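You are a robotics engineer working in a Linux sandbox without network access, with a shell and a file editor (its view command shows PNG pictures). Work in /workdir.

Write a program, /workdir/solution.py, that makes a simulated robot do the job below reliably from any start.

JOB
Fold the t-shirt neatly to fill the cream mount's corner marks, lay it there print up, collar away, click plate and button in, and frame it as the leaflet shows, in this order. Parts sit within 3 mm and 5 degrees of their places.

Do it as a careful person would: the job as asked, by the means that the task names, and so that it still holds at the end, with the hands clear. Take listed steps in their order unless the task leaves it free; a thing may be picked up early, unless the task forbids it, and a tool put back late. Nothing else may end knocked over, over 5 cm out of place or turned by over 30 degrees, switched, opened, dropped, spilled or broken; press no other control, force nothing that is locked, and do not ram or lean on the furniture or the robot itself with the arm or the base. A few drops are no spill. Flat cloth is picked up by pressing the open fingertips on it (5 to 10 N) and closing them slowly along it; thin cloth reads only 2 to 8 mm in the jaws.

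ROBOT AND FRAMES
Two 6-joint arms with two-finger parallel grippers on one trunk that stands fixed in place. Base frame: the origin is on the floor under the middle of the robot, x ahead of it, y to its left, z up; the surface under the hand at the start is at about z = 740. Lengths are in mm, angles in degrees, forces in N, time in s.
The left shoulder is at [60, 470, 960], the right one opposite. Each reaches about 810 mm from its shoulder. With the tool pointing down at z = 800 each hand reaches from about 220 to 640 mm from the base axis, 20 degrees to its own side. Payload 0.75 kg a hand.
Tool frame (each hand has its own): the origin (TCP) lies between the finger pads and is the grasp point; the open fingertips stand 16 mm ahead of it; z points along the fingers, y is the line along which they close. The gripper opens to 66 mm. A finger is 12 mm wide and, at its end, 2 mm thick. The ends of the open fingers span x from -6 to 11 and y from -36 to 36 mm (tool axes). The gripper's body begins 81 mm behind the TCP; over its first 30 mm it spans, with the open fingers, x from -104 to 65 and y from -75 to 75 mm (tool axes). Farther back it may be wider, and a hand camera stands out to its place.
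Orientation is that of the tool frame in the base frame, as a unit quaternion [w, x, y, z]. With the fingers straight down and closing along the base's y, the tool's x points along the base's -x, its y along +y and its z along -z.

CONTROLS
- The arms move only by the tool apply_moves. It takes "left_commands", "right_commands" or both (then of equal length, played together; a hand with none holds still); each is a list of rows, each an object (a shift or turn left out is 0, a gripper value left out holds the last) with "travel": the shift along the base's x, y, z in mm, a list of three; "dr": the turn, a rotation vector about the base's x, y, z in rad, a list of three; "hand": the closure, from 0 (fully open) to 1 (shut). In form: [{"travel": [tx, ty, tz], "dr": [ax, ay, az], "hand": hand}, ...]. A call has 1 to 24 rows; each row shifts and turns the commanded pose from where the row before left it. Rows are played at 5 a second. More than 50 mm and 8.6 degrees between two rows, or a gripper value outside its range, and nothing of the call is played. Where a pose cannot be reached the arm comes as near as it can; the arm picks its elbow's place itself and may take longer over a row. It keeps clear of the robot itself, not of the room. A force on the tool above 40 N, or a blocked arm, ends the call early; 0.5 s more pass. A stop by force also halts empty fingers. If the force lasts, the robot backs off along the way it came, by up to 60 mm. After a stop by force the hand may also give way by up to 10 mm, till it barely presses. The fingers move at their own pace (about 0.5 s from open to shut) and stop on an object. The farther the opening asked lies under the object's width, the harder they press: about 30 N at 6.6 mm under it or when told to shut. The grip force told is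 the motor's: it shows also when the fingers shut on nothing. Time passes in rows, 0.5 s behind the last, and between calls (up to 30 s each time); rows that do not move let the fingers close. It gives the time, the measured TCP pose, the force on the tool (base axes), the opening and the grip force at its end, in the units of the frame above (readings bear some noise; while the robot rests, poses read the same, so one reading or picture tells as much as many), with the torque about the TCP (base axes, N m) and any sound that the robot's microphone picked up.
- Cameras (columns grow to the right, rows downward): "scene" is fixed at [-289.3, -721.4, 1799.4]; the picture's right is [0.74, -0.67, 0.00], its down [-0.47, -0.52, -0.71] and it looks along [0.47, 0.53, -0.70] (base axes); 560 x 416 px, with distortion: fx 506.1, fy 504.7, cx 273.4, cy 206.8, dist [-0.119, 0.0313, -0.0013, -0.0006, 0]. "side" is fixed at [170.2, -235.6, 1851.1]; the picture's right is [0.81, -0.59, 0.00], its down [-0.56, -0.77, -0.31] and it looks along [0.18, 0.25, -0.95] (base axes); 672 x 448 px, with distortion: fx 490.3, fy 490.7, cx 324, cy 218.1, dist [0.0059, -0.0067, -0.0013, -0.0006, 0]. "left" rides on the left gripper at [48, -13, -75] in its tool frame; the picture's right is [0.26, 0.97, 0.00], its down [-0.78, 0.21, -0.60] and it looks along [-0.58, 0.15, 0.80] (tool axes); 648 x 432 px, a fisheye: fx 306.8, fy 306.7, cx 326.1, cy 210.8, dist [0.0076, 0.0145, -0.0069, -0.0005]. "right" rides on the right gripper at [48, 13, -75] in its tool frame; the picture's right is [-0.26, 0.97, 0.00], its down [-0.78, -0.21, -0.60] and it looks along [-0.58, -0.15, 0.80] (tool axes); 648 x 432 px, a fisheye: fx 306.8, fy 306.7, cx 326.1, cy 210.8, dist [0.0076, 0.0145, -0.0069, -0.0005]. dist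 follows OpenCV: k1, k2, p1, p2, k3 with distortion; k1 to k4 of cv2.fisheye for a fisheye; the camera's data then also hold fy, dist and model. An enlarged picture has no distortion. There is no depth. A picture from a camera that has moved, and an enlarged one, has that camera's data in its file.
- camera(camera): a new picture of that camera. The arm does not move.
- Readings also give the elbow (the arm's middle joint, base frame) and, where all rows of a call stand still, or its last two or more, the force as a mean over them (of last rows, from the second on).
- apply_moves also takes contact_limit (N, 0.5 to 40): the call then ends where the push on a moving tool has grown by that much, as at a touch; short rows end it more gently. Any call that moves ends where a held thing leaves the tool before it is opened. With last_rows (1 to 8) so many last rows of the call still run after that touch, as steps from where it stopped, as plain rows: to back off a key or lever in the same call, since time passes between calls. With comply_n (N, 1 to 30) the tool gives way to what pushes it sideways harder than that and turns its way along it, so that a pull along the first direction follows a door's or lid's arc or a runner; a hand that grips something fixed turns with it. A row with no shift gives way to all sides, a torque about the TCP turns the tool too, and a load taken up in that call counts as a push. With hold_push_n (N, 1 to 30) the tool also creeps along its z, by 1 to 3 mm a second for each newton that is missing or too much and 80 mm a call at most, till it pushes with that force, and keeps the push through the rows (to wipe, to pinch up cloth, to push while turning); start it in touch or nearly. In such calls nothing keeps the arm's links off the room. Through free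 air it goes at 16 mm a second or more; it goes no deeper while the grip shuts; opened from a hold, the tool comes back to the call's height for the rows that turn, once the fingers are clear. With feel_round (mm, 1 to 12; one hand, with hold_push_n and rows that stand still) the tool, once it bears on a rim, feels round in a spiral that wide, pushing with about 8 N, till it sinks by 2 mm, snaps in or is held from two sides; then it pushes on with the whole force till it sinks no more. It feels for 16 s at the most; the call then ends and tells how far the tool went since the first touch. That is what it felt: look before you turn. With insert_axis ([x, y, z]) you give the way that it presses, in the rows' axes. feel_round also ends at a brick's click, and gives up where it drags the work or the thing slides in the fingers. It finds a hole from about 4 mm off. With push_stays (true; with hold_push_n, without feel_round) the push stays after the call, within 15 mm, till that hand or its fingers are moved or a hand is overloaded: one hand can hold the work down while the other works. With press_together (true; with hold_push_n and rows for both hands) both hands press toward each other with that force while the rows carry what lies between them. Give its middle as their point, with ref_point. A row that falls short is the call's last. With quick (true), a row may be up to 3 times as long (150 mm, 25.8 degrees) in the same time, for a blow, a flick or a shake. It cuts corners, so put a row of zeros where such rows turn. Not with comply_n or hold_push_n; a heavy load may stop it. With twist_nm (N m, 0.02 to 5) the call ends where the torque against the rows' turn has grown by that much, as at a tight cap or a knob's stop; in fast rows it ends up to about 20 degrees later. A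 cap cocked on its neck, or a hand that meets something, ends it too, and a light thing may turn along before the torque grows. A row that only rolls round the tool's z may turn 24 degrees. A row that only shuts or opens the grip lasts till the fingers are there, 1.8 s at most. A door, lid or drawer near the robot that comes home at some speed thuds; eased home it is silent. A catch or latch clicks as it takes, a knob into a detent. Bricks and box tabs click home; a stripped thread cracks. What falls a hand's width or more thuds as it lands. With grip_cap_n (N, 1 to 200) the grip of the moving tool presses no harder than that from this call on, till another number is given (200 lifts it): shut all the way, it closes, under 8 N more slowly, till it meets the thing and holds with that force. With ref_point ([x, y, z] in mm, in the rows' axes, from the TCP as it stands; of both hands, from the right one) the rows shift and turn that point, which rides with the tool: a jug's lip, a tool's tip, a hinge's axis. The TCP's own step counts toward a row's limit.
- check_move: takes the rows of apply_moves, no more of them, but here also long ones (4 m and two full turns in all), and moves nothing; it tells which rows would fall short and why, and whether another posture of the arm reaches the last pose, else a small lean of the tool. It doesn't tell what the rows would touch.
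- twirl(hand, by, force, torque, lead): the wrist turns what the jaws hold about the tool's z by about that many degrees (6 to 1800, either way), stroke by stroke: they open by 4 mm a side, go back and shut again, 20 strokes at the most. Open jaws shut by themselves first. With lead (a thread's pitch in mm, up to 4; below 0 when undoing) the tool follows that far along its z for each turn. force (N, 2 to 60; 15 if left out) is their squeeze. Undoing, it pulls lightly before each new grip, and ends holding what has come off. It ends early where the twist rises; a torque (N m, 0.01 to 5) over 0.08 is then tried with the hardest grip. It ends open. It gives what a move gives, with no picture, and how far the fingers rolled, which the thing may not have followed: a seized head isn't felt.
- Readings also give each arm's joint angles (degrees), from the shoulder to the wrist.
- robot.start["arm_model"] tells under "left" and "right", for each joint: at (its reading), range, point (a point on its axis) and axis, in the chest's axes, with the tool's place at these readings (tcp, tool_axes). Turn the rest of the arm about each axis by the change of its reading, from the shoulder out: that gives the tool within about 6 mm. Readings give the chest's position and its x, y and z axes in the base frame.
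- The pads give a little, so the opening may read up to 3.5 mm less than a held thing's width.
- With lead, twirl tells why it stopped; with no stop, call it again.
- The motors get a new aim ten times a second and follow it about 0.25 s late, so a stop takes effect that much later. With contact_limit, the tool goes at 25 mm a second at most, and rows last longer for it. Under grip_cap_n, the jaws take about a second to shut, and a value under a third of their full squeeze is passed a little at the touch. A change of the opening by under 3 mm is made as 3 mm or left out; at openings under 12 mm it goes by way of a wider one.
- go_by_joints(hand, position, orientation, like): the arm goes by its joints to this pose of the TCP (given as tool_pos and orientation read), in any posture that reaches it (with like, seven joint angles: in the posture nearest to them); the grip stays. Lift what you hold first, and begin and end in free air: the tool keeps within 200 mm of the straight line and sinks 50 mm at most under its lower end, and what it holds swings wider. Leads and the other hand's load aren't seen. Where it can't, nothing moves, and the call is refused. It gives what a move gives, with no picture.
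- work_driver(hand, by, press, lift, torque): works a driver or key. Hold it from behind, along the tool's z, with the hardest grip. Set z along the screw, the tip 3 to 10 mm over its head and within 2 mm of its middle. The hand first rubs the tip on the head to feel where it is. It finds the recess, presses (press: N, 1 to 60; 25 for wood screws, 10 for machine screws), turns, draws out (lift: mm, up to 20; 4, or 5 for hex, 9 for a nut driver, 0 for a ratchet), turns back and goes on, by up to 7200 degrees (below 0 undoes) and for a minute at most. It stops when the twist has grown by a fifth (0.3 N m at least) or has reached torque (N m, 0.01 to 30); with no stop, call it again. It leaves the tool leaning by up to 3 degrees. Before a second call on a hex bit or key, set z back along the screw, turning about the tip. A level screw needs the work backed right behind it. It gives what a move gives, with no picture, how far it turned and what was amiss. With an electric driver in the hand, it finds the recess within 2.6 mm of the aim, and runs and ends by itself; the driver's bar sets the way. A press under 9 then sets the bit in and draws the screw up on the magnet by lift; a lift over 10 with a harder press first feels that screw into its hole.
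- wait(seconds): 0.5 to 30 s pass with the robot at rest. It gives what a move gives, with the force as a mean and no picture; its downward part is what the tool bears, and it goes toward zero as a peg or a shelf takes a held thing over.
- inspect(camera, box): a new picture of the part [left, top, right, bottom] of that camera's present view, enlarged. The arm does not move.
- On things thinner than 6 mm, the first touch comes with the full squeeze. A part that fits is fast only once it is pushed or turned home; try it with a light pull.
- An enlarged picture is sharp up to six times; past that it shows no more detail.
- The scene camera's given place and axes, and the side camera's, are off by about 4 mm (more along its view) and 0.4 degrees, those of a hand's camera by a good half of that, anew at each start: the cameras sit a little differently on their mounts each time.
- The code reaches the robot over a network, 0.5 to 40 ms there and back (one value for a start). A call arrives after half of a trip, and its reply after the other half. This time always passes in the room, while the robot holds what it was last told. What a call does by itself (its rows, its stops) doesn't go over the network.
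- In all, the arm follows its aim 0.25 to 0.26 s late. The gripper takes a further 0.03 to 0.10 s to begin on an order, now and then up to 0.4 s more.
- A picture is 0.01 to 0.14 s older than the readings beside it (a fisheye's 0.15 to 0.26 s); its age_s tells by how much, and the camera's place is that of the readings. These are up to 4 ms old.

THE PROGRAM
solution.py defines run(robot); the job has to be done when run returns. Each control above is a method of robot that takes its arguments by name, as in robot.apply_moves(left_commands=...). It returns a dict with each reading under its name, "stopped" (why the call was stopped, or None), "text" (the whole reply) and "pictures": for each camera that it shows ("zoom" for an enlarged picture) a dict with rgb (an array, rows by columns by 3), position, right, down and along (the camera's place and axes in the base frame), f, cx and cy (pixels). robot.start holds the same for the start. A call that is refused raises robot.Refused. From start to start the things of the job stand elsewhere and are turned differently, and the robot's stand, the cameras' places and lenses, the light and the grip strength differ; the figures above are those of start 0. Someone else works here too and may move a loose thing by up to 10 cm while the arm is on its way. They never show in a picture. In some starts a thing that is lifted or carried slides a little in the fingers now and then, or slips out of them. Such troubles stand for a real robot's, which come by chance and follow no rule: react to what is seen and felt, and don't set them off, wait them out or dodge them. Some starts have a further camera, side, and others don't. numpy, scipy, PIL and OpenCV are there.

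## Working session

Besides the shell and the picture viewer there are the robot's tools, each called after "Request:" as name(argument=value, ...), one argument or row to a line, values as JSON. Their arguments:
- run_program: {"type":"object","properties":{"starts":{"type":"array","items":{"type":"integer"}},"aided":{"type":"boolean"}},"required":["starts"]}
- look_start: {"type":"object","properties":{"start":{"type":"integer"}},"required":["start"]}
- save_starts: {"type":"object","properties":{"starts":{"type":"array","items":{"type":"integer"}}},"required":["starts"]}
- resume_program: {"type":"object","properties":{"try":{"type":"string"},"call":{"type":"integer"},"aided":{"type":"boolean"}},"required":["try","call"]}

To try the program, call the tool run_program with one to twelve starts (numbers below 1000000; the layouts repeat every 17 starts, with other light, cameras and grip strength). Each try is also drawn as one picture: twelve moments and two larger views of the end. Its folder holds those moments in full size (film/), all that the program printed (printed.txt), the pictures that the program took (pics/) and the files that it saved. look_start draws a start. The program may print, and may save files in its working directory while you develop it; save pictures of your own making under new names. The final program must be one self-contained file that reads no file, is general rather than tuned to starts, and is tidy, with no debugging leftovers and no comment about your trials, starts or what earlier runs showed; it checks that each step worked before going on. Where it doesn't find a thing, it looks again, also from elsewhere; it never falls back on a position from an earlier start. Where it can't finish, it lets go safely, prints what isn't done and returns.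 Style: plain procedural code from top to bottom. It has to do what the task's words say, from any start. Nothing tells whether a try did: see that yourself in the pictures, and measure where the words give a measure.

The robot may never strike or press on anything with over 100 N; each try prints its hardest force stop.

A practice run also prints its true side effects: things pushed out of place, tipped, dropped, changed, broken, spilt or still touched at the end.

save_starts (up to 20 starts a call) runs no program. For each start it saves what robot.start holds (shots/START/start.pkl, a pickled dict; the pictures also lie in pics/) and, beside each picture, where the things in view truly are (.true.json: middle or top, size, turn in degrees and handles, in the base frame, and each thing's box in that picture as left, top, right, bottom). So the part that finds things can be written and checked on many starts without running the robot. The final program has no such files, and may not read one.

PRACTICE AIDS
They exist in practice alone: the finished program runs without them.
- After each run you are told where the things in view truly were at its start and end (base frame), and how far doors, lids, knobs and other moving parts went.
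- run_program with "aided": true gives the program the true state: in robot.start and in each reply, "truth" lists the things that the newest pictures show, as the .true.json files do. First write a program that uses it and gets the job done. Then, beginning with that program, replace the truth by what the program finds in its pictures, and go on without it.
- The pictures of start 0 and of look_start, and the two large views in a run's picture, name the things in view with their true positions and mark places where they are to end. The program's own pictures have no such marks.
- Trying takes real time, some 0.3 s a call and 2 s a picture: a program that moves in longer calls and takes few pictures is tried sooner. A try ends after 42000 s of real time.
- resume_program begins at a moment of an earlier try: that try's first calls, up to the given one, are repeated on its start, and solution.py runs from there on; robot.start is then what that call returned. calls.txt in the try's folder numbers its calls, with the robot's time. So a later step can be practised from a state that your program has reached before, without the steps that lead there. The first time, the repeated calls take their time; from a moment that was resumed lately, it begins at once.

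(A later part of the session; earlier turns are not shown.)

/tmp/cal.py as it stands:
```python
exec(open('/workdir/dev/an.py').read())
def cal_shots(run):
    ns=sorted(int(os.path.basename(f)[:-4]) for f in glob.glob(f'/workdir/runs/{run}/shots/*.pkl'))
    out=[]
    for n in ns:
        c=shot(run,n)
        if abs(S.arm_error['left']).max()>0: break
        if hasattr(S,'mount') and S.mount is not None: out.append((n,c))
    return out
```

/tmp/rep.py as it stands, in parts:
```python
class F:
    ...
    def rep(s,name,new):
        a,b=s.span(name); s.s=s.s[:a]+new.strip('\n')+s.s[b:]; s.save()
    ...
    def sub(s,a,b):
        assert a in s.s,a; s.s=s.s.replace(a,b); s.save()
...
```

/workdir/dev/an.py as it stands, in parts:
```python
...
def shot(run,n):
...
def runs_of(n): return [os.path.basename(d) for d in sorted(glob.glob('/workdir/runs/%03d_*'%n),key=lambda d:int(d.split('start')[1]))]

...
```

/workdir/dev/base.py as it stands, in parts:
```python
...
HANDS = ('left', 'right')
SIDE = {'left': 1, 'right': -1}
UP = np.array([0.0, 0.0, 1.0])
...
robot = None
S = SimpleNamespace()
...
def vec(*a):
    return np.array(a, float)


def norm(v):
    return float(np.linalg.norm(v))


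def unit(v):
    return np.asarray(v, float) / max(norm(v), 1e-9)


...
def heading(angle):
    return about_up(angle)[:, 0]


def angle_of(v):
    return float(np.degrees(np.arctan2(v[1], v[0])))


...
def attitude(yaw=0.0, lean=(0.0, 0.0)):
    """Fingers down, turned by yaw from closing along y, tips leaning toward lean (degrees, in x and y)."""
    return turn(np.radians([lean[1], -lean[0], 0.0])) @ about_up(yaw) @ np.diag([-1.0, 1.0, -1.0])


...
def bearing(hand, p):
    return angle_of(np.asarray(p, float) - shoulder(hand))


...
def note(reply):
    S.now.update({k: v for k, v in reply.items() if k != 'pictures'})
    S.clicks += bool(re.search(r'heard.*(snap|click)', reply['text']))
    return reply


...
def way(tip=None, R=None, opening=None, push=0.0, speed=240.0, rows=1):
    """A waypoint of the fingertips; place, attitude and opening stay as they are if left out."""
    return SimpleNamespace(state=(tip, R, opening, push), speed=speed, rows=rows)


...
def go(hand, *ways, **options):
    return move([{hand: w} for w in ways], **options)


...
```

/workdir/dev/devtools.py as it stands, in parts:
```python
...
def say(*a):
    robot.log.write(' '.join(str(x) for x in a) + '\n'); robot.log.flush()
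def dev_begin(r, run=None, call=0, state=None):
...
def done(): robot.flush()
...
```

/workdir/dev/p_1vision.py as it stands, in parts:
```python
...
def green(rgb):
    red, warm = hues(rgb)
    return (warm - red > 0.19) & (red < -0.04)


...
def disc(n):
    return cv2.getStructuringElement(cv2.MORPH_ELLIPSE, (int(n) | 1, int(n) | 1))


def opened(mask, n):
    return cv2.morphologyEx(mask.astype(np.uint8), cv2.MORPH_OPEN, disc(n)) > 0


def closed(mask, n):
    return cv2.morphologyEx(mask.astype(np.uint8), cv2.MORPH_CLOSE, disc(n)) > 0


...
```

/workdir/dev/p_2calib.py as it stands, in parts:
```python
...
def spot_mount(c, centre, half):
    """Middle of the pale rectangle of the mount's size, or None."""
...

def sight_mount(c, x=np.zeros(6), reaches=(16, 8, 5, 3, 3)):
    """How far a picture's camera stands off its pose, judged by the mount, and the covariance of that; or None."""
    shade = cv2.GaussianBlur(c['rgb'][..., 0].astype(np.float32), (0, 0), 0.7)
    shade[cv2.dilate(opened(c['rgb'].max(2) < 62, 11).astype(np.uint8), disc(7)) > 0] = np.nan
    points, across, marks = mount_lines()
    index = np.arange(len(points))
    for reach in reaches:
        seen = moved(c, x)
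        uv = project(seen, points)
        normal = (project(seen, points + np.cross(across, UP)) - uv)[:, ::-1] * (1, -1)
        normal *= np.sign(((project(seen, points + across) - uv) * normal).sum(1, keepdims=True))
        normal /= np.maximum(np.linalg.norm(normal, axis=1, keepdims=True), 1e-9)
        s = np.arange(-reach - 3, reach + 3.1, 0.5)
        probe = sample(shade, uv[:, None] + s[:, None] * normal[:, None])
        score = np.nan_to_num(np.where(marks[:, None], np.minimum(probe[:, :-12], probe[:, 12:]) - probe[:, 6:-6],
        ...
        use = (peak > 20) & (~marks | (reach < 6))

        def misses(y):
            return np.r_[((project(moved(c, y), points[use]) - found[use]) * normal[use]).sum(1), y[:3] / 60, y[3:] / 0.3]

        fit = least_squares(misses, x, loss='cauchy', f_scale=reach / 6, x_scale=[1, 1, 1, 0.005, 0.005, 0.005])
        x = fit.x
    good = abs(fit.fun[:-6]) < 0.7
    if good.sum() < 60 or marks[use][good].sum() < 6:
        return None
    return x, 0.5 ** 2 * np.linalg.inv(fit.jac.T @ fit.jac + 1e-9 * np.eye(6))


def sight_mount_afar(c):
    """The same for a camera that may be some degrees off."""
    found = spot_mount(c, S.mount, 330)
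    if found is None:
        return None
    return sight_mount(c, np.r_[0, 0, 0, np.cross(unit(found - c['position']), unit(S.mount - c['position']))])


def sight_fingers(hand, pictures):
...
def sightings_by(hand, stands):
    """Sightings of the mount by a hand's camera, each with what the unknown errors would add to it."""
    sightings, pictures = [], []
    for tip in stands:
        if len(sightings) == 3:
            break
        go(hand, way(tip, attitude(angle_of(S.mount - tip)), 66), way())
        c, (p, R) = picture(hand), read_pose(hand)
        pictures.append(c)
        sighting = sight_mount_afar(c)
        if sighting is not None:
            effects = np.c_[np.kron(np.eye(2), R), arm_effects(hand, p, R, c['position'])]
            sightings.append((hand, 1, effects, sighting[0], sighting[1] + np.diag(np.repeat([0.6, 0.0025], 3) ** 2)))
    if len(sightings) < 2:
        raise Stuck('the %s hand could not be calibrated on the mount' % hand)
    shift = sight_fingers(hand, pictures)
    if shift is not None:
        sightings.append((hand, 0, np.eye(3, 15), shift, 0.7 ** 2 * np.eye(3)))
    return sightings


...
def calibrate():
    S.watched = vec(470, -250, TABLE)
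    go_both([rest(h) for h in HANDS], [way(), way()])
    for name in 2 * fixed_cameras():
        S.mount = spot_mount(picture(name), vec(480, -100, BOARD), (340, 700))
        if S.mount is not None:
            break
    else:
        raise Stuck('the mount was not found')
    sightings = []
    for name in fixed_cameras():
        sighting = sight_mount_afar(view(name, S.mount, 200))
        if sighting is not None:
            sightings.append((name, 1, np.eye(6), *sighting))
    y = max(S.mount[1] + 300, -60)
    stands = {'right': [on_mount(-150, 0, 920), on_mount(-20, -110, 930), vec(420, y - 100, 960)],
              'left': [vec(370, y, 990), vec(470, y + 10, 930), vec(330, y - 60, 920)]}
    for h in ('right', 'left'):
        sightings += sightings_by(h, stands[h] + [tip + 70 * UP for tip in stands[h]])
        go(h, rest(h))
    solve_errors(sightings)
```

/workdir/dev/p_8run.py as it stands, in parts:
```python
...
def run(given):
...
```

View /tmp/m.png

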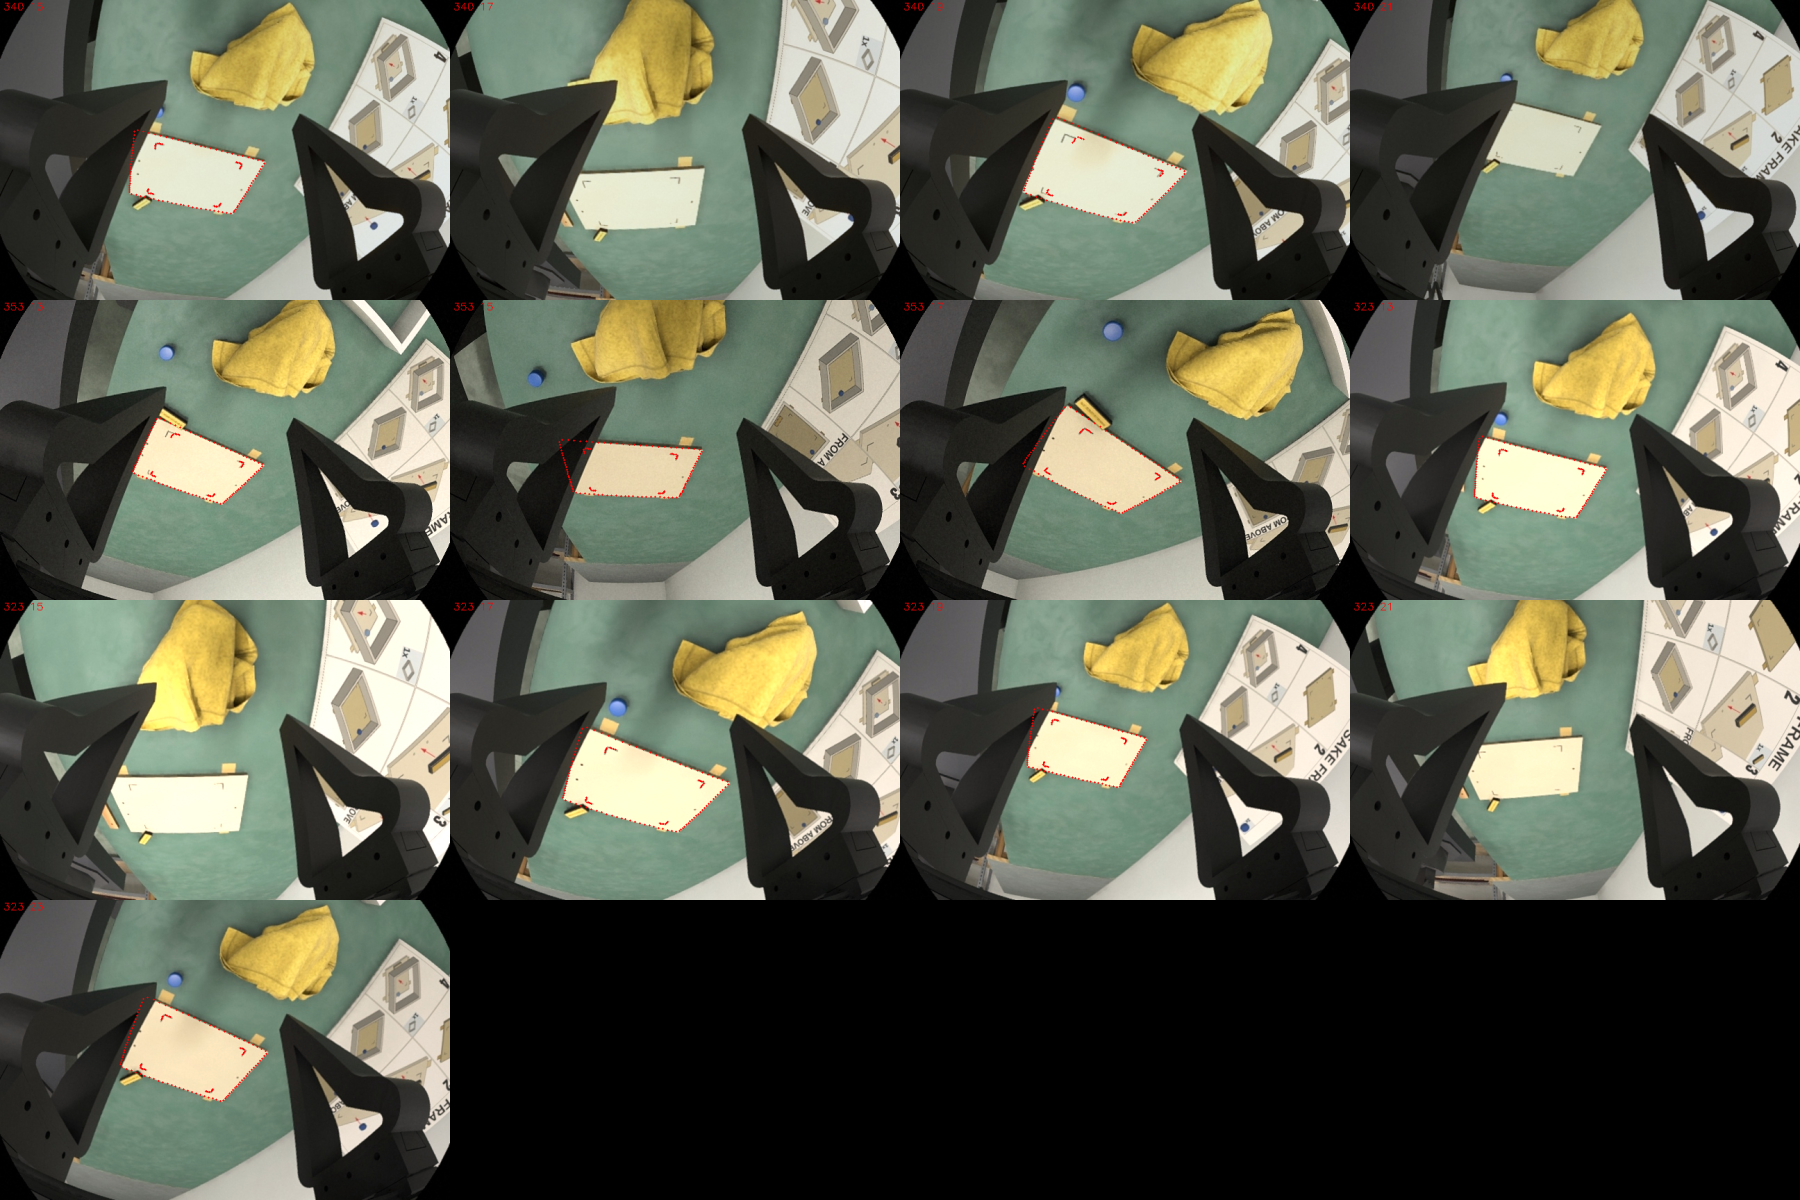

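```bash
cd /workdir; cat > /tmp/e1.py <<'E'
exec(open('/workdir/tools/rep.py').read())
f=F('p_2calib.py')
f.sub("""    shade[cv2.dilate(opened(c['rgb'].max(2) < 62, 11).astype(np.uint8), disc(7)) > 0] = np.nan
""","""    fingers = opened(closed((c['rgb'].max(2) < 100) & ~green(c['rgb']), 3), 11)
    shade[cv2.dilate(fingers.astype(np.uint8), disc(7)) > 0] = np.nan
""")
f.sub("""    if good.sum() < 60 or marks[use][good].sum() < 6:
        return None
""","""    S.dbg = good.sum(), marks[use][good].sum(), (marks & np.isfinite(probe[:, len(s) // 2])).sum()
    if good.sum() < 60 or marks[use][good].sum() < 6:
        return None
""")
E
python3 /tmp/e1.py; cat tools/rep.py; cat > /tmp/a.py <<'E'
exec(open('/tmp/cal.py').read())
from multiprocessing import Pool
def job(run):
    out=[]
    for n,_ in cal_shots(run):
        c=shot(run,n)
        if c['_name'] not in HANDS: continue
        S.dbg=None; r=sight_mount_afar(c)
        out.append('%s%s%s'%(c['_name'][0], '-' if r is None else r[0][:3].round().astype(int).tolist(), S.dbg and tuple(int(v) for v in S.dbg)))
    return run[4:].replace('start','')+' '+' '.join(out).replace(', ',',')
with Pool(4) as p:
    for l in p.map(job,runs_of(49)+runs_of(50)): print(l)
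E
time python3 /tmp/a.py; nproc
```

```text
class F:
    def __init__(s,p): s.p='/workdir/dev/'+p; s.s=open(s.p).read()
    def span(s,name):
        a=s.s.index('\ndef %s('%name)+1; b=s.s.find('\n\n\n',a); return a,(len(s.s)-1 if b<0 else b)
    def rep(s,name,new):
        a,b=s.span(name); s.s=s.s[:a]+new.strip('\n')+s.s[b:]; s.save()
    def cut(s,name):
        a,b=s.span(name); s.s=s.s[:a-3]+s.s[b:]; s.save()
    def sub(s,a,b):
        assert a in s.s,a; s.s=s.s.replace(a,b); s.save()
    def save(s): open(s.p,'w').write(s.s)
323 r[4,8,1](100,20,32) r[1,9,0](91,19,24) r[6,5,1](89,26,27) l[3,-1,2](108,26,32) l-None l[3,2,0](104,28,32) l[1,-2,1](96,27,32) l-None l[1,1,-1](98,32,32)
324 r[-7,2,1](109,29,29) r[-12,-1,0](97,24,24) r[-6,-1,-2](89,22,24) l[-10,-3,1](123,31,32) l[-8,-4,4](105,30,32) l[-10,-4,1](115,30,32)
325 r[-1,0,2](111,29,29) r[4,4,8](98,32,32) r[-7,6,0](110,29,32) l[8,4,1](96,26,32) l[7,2,1](77,17,24) l[10,4,0](108,27,32)
326 r[8,-8,0](115,29,29) r[6,-6,-3](96,26,26) r[7,-13,-3](110,32,32) l[4,-5,-3](119,28,32) l[5,-5,-3](104,30,32) l[5,-5,-2](105,32,32)
327 r[5,-11,1](110,32,32) r[2,-14,0](96,24,24) r[4,-14,2](104,20,32) l-(73,3,32) l[7,-16,-3](67,9,24) l[4,-14,1](102,15,32)
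328 r[-8,-4,-2](108,30,31) r[-7,-4,0](94,26,25) r[-10,0,-1](99,26,28) l[-9,-5,0](107,29,32) l[-9,-7,2](80,19,24) l[-9,-7,1](107,29,32)
331 r[0,-9,-3](107,27,29) r[1,-4,-1](98,31,32) r[-6,-8,-3](118,27,32) l[-9,-12,-3](84,20,32) l[-6,-11,-4](66,8,16) l[-8,-12,-3](81,9,32) l[-10,-13,-3](97,21,24)
332 r[-7,-3,0](104,25,27) r[-4,1,0](101,32,32) r[-10,0,-3](111,31,32) l[-7,2,-1](116,24,32) l[-7,3,-1](102,28,32) l[-6,1,1](117,25,32)
335 r[-2,-6,0](117,32,32) r[2,-4,-4](101,30,32) r[-5,-4,0](112,32,32) l[-5,-9,-2](106,14,32) l[-5,-9,0](94,18,32) l[-3,-10,0](115,30,32)
336 r[-1,-8,-1](109,25,28) r[4,-4,-2](103,32,32) r[-4,-5,-4](95,22,29) l[0,-5,1](99,31,32) l[-1,-4,2](80,19,24) l[0,-4,-1](103,29,32)
337 r[6,-6,0](110,29,32) r[7,-6,2](94,24,24) r[3,-2,-2](115,27,32) l[10,-3,3](107,15,32) l-(64,2,21) l[12,-4,1](100,9,32) l[10,-4,1](105,13,32)
338 r[0,5,-2](110,29,29) r[1,7,2](99,28,28) r[-2,9,-4](98,25,26) l[4,11,2](116,24,32) l[3,11,0](79,19,24) l[6,9,4](101,26,32) l[3,10,1](93,23,32) l[5,10,-5](71,14,20) l[6,10,4](98,24,32)
340 r[-3,-4,3](97,22,28) r[-4,-5,1](91,24,24) r[1,-6,1](85,22,24) r[-1,-2,2](107,30,32) l[-6,-13,-2](101,29,32) l-None l[-5,-13,-3](96,31,32) l[-5,-15,0](80,19,24)
341 r[8,-3,-1](101,27,32) r[3,-4,-1](97,24,24) r[7,-6,-3](94,21,24) l[2,-10,1](113,28,32) l[2,-11,4](88,26,32) l[2,-11,3](114,30,32) l[2,-11,2](90,23,32) l[6,-10,-1](74,15,20)
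342 r[1,0,1](113,32,32) r-None r[-3,8,-1](102,30,32) r[4,2,1](113,30,32) l[11,2,-5](96,28,32) l[14,0,-5](73,13,20) l-None l-None
343 r[-3,-2,3](105,25,25) r[-8,-1,-1](97,28,32) r[-3,-10,-1](105,32,32) l[-7,-4,-2](121,30,32) l[-9,-3,-2](107,27,32) l[-6,-4,-2](108,30,32)
346 r[-2,-6,-1](120,32,32) r[1,-7,-1](99,28,28) r[-7,-4,0](110,32,32) l[0,-1,2](94,30,32) l[-1,-1,3](82,23,24) l[2,-3,4](99,31,32)
347 r[-1,-8,-1](102,21,26) r[3,-3,1](98,32,32) r[-5,-3,-4](94,19,31) l[-12,-5,0](92,25,32) l[-11,-4,1](76,18,24) l[-11,-7,1](103,25,32) l[-11,-6,-1](98,21,26)
349 r[6,-10,-1](111,28,29) r[9,-7,0](97,28,28) r[1,-8,-3](110,29,32) l[5,-7,-1](114,22,32) l[5,-7,-2](91,26,32) l[6,-8,0](115,28,32)
350 r[1,-4,7](105,24,28) r[1,-3,3](97,28,29) r[1,-7,4](97,22,24) l[-2,-2,-4](109,17,32) l[-2,-2,-1](106,24,32) l[-1,-1,-3](114,22,32)
351 r[4,8,-3](114,31,32) r[2,11,-1](95,24,24) r[1,6,-3](111,29,32) l[-3,5,0](115,25,32) l[-2,5,2](99,29,32) l[-3,4,2](112,25,32)
352 r[-9,-1,4](119,32,32) r[-3,-3,-1](101,28,32) r[-9,2,4](110,32,32) l[-12,2,5](101,29,32) l[-11,2,6](103,29,32) l[-11,-1,4](105,29,32)
353 r[0,-3,-4](111,28,32) r[0,3,-4](102,32,32) r[-6,-3,-6](97,24,29) l[-57,-6,32](71,6,32) l[-8,3,4](75,14,24) l[-9,2,1](96,31,32)
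356 r[-2,-1,1](110,29,32) r[-2,-2,-4](98,25,25) r-None r[-1,-1,2](122,32,32) l[-1,5,0](119,27,32) l[0,5,1](93,25,32) l[3,5,3](112,24,32)
2
real	0m6.013s
user	0m10.829s
sys	0m0.657s
```

```bash
cd /workdir; cat > /tmp/e1.py <<'E'
exec(open('/workdir/tools/rep.py').read())
f=F('p_2calib.py')
f.sub("""    S.dbg = good.sum(), marks[use][good].sum(), (marks & np.isfinite(probe[:, len(s) // 2])).sum()
    if good.sum() < 60 or marks[use][good].sum() < 6:
        return None
    return x, 0.5 ** 2 * np.linalg.inv(fit.jac.T @ fit.jac + 1e-9 * np.eye(6))
""","""    if good.sum() < 60 or marks[use][good].sum() < 8 or norm(x[:3]) > 32:
        return None
    return SimpleNamespace(off=x, covariance=0.5 ** 2 * np.linalg.inv(fit.jac.T @ fit.jac + 1e-9 * np.eye(6)), points=good.sum())
""")
f.sub("def sight_mount(c, x=np.zeros(6), reaches=(16, 8, 5, 3, 3)):","def sight_mount(c, x):")
f.sub("    for reach in reaches:","    for reach in (16, 8, 5, 3, 3):")
f.sub('''"""How far a picture's camera stands off its pose, judged by the mount, and the covariance of that; or None."""''','''"""How far a picture's camera stands off its pose, refined from x on the mount's edges and marks; or None."""''')
f.rep('sight_mount_afar','''
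def sight_mount_afar(c):
    """The same for a camera that may be some degrees off, or see only a part of the mount."""
    found = spot_mount(c, S.mount, 330)
    guesses = [S.mount] if found is None else [found + vec(x, 0, 0) for x in (0, -20, 20)]
    fits = [sight_mount(c, np.r_[0, 0, 0, np.cross(unit(each - c['position']), unit(S.mount - c['position']))]) for each in guesses]
    return max(filter(None, fits), key=lambda fit: fit.points, default=None)
''')
f.sub("go(hand, way(tip, attitude(angle_of(S.mount - tip)), 66), way())","go(hand, way(tip, attitude(angle_of(S.mount - tip) - 8 * SIDE[hand]), 66), way(rows=3))")
f.sub("sightings.append((hand, 1, effects, sighting[0], sighting[1] + np.diag(np.repeat([0.6, 0.0025], 3) ** 2)))","sightings.append((hand, 1, effects, sighting.off, sighting.covariance + np.diag(np.repeat([0.6, 0.0025], 3) ** 2)))")
f.sub("sightings.append((name, 1, np.eye(6), *sighting))","sightings.append((name, 1, np.eye(6), sighting.off, sighting.covariance))")
E
python3 /tmp/e1.py; grep -n "sight_mount" dev/*.py | grep -v p_2; cat > /tmp/a.py <<'E'
exec(open('/tmp/cal.py').read())
from multiprocessing import Pool
def job(run):
    out=[]
    for n,_ in cal_shots(run):
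        c=shot(run,n)
        if c['_name'] not in HANDS and not c['_zoom']: continue
        r=sight_mount_afar(c)
        out.append('%s%s'%(c['_name'][:2] if c['_zoom'] else c['_name'][0], '-' if r is None else str(r.off[:3].round().astype(int).tolist())+str(r.points)))
    return run[4:].replace('start','')+' '+' '.join(out).replace(', ',',')
with Pool(2) as p:
    for l in p.map(job,runs_of(48)+runs_of(49)+runs_of(50)): print(l)
E
time python3 /tmp/a.py
```

```text
306 si[0,1,2]126 sc[-15,10,4]72 r[-2,-5,5]105 r[0,-9,4]92 r[4,-3,4]85 l[-2,-11,-1]102 l[-1,-12,3]104 l[0,-11,-3]96 l[-1,-12,-3]82 l[-1,-13,2]85 l[-1,-11,-2]93
307 si[-3,5,-3]128 sc[1,0,3]125 r[-3,2,-1]105 r[-7,-2,-1]97 r[-1,0,-4]93 l[-6,-7,-3]124 l[-5,-6,0]98 l[-6,-6,-2]116
308 si[-1,0,4]128 sc[-2,0,1]128 r[-7,0,0]115 r[-1,1,6]96 r[-11,9,-3]107 r[-6,2,-1]112 l[-1,1,5]79 l- l[2,1,4]90 l[-2,1,2]94 l[-3,2,5]76 l[1,2,4]96
309 si[-7,5,-1]126 sc[-5,-1,2]125 r[-8,3,7]106 r[-9,-3,3]97 r[-4,-2,5]103 l[-7,2,0]117 l[-6,2,0]111 l[-5,2,0]109
310 si[-4,-2,1]128 sc[-10,-6,0]122 r[-11,-3,5]102 r[-11,-9,4]94 r[-8,-1,6]97 l[-12,-6,1]74 l[-10,-6,-4]68 l[-10,-8,-1]91 l[-13,-7,-1]98
311 si[-1,-1,-1]126 sc[7,0,-2]125 r[1,-4,-4]113 r[3,-3,-1]93 r[-2,-1,-3]106 l[-3,-4,3]97 l- l[-2,-4,5]109 l[-2,-3,3]105
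313 si[0,-3,-2]128 sc[6,-8,0]128 r[3,-11,1]100 r[6,-5,2]98 r[-2,-7,-2]99 l[-5,-8,2]100 l[-4,-8,3]79 l[-5,-8,3]109
314 sc[3,-4,-2]128 si[14,-3,-1]124 r[5,-7,-1]114 r[6,-7,-1]97 r[4,-3,-2]122 l[1,-13,3]87 l- l[1,-14,2]114 l[1,-14,1]84
315 si[4,8,4]128 sc[-3,3,2]124 r[2,9,-3]115 r[2,10,-2]99 r[0,8,-5]109 l[3,6,-3]102 l[2,8,0]109 l- l[4,7,-2]112
318 si[-2,-1,-1]125 sc[0,-6,4]93 r[-4,-2,5]107 r[-1,-5,2]99 r[-2,-3,8]108 l[-6,-4,1]118 l[-5,-2,2]104 l[-6,-4,1]116
320 si[3,-6,-2]128 sc[-3,-13,-1]128 r[-6,-10,-1]102 r[-5,-8,1]96 r[-8,-8,-2]116 l[-2,-7,6]105 l[-2,-6,6]85 l[0,-7,5]102 l[-4,-6,5]104
321 si[2,4,-1]128 sc[-1,1,0]128 r[-4,0,2]100 r[-3,2,5]97 r[-6,5,-2]94 l[1,8,6]121 l[-1,8,3]79 l[3,7,7]102
323 si[-1,12,-5]126 sc[4,6,-5]125 r[4,8,1]100 r[1,9,0]91 r[6,5,1]89 l[3,-1,2]108 l[3,-4,5]97 l[3,2,0]104 l[1,-2,1]96 l[2,-2,6]93 l[1,1,-1]98
324 si[-5,-1,0]128 sc[-3,-7,2]78 r[-7,2,1]109 r[-12,-1,0]97 r[-6,-1,-2]89 l[-10,-3,1]123 l[-8,-4,4]105 l[-10,-4,1]116
325 si[7,6,1]128 sc[2,-2,8]103 r[-1,0,2]111 r[4,4,8]98 r[-7,6,0]111 l[8,4,1]96 l[7,2,1]77 l[10,4,0]108
326 si[0,-5,1]126 sc[1,-9,5]127 r[8,-8,0]115 r[6,-6,-3]96 r[7,-13,-3]110 l[4,-5,-3]119 l[5,-5,-3]104 l[5,-5,-2]105
327 si[10,-7,-2]128 sc[7,-11,-3]128 r[5,-11,1]110 r[2,-14,0]96 r[4,-14,2]104 l- l[7,-16,-3]67 l[4,-14,1]102
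328 si[-3,-4,0]126 sc[-2,-8,4]125 r[-8,-4,-2]108 r[-7,-4,0]94 r[-10,0,-1]99 l[-9,-5,0]107 l[-9,-6,2]81 l[-9,-7,1]107
331 si[1,-5,-4]127 sc[-4,-6,2]125 r[0,-9,-3]107 r[1,-4,-1]98 r[-6,-8,-3]118 l[-9,-12,-3]85 l[-6,-11,-4]66 l[-8,-12,-3]90 l[-10,-13,-3]97
332 si[-3,3,-1]128 sc[-9,-5,1]125 r[-7,-3,0]104 r[-4,1,0]101 r[-10,0,-3]111 l[-7,2,-1]116 l[-7,3,-1]102 l[-6,1,1]117
335 si[-2,0,1]128 sc[-2,-6,2]124 r[-2,-6,0]117 r[2,-4,-4]101 r[-5,-4,0]112 l[-5,-9,-2]106 l[-5,-9,0]94 l[-3,-10,0]115
336 si[6,3,-3]128 sc[-1,-2,-4]120 r[-1,-8,-1]109 r[4,-4,-2]103 r[-4,-5,-4]95 l[0,-5,1]99 l[-1,-4,2]80 l[0,-4,-1]103
337 si[9,-2,-1]128 sc[10,-8,-3]128 r[6,-6,0]110 r[7,-6,2]94 r[3,-2,-2]115 l[10,-3,3]107 l- l[12,-4,1]100 l[10,-4,1]105
338 si[3,8,-2]128 sc[3,3,3]123 r[0,5,-2]110 r[1,7,2]99 r[-2,9,-4]98 l[4,11,2]116 l[3,11,0]79 l[6,9,4]101 l[3,10,1]93 l[5,10,-5]72 l[6,10,4]98
340 si[-7,3,-1]126 sc[-2,-7,3]89 r[-3,-4,3]97 r[-4,-5,1]91 r[1,-6,1]85 r[-1,-2,2]107 l[-6,-13,-2]101 l[-6,-14,2]104 l[-5,-13,-3]96 l[-5,-15,0]80
341 si[5,-3,2]128 sc[8,-9,4]122 r[8,-3,-1]101 r[3,-4,-1]97 r[7,-6,-3]94 l[2,-10,1]113 l[2,-11,4]88 l[2,-11,3]114 l[2,-11,2]90 l[6,-10,-1]74
342 si[7,2,9]128 sc[6,-2,6]128 r[1,0,2]114 r[7,3,6]96 r[-3,8,-1]102 r[4,2,1]113 l[11,2,-5]96 l[14,0,-5]73 l[14,2,-6]104 l[12,1,-5]115
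343 si[0,1,3]127 sc[-9,0,5]124 r[-3,-2,3]105 r[-8,-1,-1]97 r[-4,-10,-1]106 l[-7,-4,-2]121 l[-9,-3,-2]107 l[-6,-4,-2]108
346 si[2,-1,5]128 sc[5,-1,-2]72 r[-2,-6,-1]120 r[1,-7,-1]99 r[-7,-4,0]110 l[0,-1,2]94 l[-1,-1,3]82 l[2,-3,4]99
347 si[-2,0,-3]128 sc[-2,-8,3]128 r[-1,-8,0]103 r[3,-3,1]98 r[-5,-3,-4]95 l[-12,-5,0]92 l[-11,-4,1]76 l[-11,-7,1]103 l[-11,-6,-1]98
349 si[7,-5,-1]128 sc[7,-1,-7]126 r[6,-10,-1]111 r[9,-7,0]97 r[1,-8,-3]110 l[5,-7,-1]114 l[5,-7,-2]91 l[6,-8,0]115
350 si[-2,5,2]128 sc[0,-4,-4]125 r[1,-4,7]105 r[1,-3,3]97 r[1,-7,4]97 l[-2,-2,-4]109 l[-2,-2,-1]106 l[-1,-1,-3]114
351 si[2,11,1]128 sc[3,3,5]128 r[4,8,-3]114 r[2,11,-1]95 r[1,6,-3]111 l[-3,5,0]115 l[-2,5,2]99 l[-3,4,2]112
352 si[-6,6,-2]128 sc[-1,-4,-8]124 r[-9,-1,4]119 r[-3,-3,-1]101 r[-9,2,4]110 l[-12,2,5]101 l[-11,2,6]103 l[-11,-1,4]105
353 si[0,5,3]128 sc[-4,-4,8]125 r[0,-3,-4]111 r[0,3,-4]102 r[-6,-3,-6]97 l[-9,1,1]94 l[-8,3,4]75 l[-9,2,1]96
356 si[2,3,0]128 sc[0,1,8]127 r[-2,-1,1]110 r[-2,-2,-4]98 r[-3,-6,1]108 r[-1,-1,2]123 l[-1,5,0]119 l[0,5,1]93 l[3,5,3]112
real	0m20.341s
user	0m35.972s
sys	0m0.701s
```

```bash
cd /workdir; tools/b <<'E'
def run(r):
    dev_begin(r,'050_start349',27)
    tip,R=S.aim['right']
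    for k in range(2):
        for i in range(2):
            rep=note(robot.wait(seconds=0.5)); 
    aside = 5 * heading(bearing('right', tip) + 135)
    for _ in range(5):
        go('right', way(tip + aside + 8 * UP, R), way(), way(tip + 8 * UP), way(tip, speed=20))
        say(S.sense['right'], S.now['right_joint angles'])
        for i in range(2): note(robot.wait(seconds=0.5)); say(S.now['right_joint angles'])
    done()
E
```

```text
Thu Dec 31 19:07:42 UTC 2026
```

Request:
resume_program(
  try="050_start349",
  call=27,
  aided=true,
)

```text
start 349: the program ran to its end; ended at 57 s after 19 calls; force stops 0; side effects: none; picture: runs/053_start349/film.png
truly, at the start (base frame, mm): yellow baby t-shirt middle [558.0, 34.0, 763.0], its own corners (two of the hem, then the upper outer ends) [[622.0, -2.0, 775.0], [474.0, -34.0, 742.0], [525.0, 126.0, 741.0], [638.0, 18.0, 767.0]], the middle of its top edge [632.0, 3.0, 742.0], 25% lying open; open box frame middle [482.0, 337.0, 764.0], turned 70.0 degrees; keepsake plate middle [387.0, -53.0, 748.0], turned -170.0 degrees; keepsake button middle [286.0, -380.0, 748.0], turned -54.0 degrees; peg holder middle [333.0, -252.0, 744.0], turned -90.0 degrees
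truly, at the end (base frame, mm): yellow baby t-shirt middle [558.0, 34.0, 763.0], its own corners (two of the hem, then the upper outer ends) [[622.0, -2.0, 775.0], [474.0, -34.0, 742.0], [525.0, 126.0, 741.0], [638.0, 18.0, 767.0]], the middle of its top edge [632.0, 3.0, 742.0], 25% lying open; open box frame middle [482.0, 337.0, 764.0], turned 70.0 degrees; keepsake plate middle [380.0, 18.0, 750.0], turned -162.0 degrees; keepsake button middle [286.0, -380.0, 748.0], turned -54.0 degrees; peg holder middle [333.0, -252.0, 744.0], turned -90.0 degrees; leaflet middle [830.0, 14.0, 873.0], turned -89.0 degrees
```

```bash
cd /workdir; tools/l 53 | sed -E 's/\| l [^|]*//; s/real [^ ]*//' | cut -c1-140
```

```text
== 053_start349
#28 wait {seconds: 0.5}  t=36.1 | r [393, -57, 765] e[1.2, -0.8, -0.8] F[-2, -1, 4] g33.0
#29 wait {seconds: 0.5}  t=37.1 | r [393, -57, 765] e[1.2, -0.9, -0.9] F[-1, 0, 3] g33.0
#30 wait {seconds: 0.5}  t=38.1 | r [393, -57, 765] e[1.2, -1.0, -1.1] F[0, 0, 3] g33.0
#31 wait {seconds: 0.5}  t=39.1 | r [393, -58, 765] e[1.4, -1.1, -1.2] F[-1, 0, 3] g33.0
#32 {right: 5}  t=40.7 | r [391, -59, 764] e[-1.2, -2.2, -2.0] F[-8, -10, 2] g33.0
[-1. 1. 0.2 1. -1. -1. ] [50.8, 48.6, 0.0, 67.7, 1.3, 64.6, 42.8]
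#33 wait {seconds: 0.5}  t=41.7 | r [391, -59, 764] e[-1.0, -2.1, -2.0] F[-9, -10, 3] g33.0
[50.8, 48.7, 0.0, 67.7, 1.3, 64.6, 42.8]
#34 wait {seconds: 0.5}  t=42.7 | r [391, -59, 764] e[-0.9, -2.1, -2.0] F[-9, -11, 2] g33.0
[50.8, 48.7, 0.0, 67.7, 1.4, 64.6, 42.8]
#35 {right: 5}  t=44.3 | r [393, -55, 767] e[1.0, 1.9, 1.2] F[-3, -3, 2] g33.0
[-1. 1. 0.2 -0.8 -1. -1. ] [51.1, 48.5, 0.0, 67.3, 0.8, 64.2, 43.4]
#36 wait {seconds: 0.5}  t=45.3 | r [393, -54, 767] e[1.2, 2.2, 1.0] F[-2, 0, 3] g33.0
[51.1, 48.5, 0.0, 67.3, 0.8, 64.1, 43.4]
#37 wait {seconds: 0.5}  t=46.3 | r [393, -54, 767] e[1.2, 2.1, 0.9] F[0, 0, 2] g33.0
[51.1, 48.5, 0.0, 67.3, 0.8, 64.1, 43.4]
#38 {right: 5}  t=47.8 | r [393, -55, 768] e[0.8, 1.6, 2.1] F[-1, 0, 3] g33.0
[-1. 1. 0.2 1. -1. -1. ] [51.0, 48.2, 0.0, 67.7, 1.2, 64.0, 43.2]
#39 wait {seconds: 0.5}  t=48.8 | r [392, -55, 767] e[0.7, 1.4, 1.0] F[-1, -1, 4] g33.0
[50.9, 48.3, 0.0, 67.7, 1.2, 64.0, 43.2]
#40 wait {seconds: 0.5}  t=49.8 | r [392, -55, 767] e[0.7, 1.2, 0.8] F[-1, -1, 3] g33.0
[50.9, 48.3, 0.0, 67.7, 1.2, 64.0, 43.2]
#41 {right: 5}  t=51.5 | r [391, -59, 765] e[-1.0, -2.6, -1.5] F[-5, -5, 4] g33.0
[-1. 1. 0.2 -0.4 -1. -1. ] [50.8, 48.4, 0.0, 68.0, 1.2, 64.4, 42.9]
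#42 wait {seconds: 0.5}  t=52.5 | r [391, -60, 763] e[-1.2, -3.3, -3.0] F[-9, -9, 3] g33.0
[50.8, 48.6, 0.0, 68.0, 1.1, 64.4, 42.9]
#43 wait {seconds: 0.5}  t=53.5 | r [391, -60, 763] e[-1.1, -3.3, -3.0] F[-8, -8, 2] g33.0
[50.8, 48.6, 0.0, 68.0, 1.1, 64.4, 42.9]
#44 {right: 5}  t=55.0 | r [393, -58, 764] e[0.8, -1.7, -2.0] F[-8, -9, 2] g33.0
[-1. 1. 0.2 -0.7 -1. -1. ] [50.9, 48.7, 0.0, 67.5, 0.9, 64.5, 43.2]
#45 wait {seconds: 0.5}  t=56.0 | r [393, -58, 764] e[0.9, -1.5, -2.0] F[-8, -9, 3] g33.0
[50.9, 48.8, 0.0, 67.4, 0.9, 64.5, 43.2]
#46 wait {seconds: 0.5}  t=57.0 | r [393, -58, 764] e[1.0, -1.4, -2.0] F[-7, -9, 2] g33.0
[50.9, 48.8, 0.0, 67.4, 0.9, 64.5, 43.2]
```

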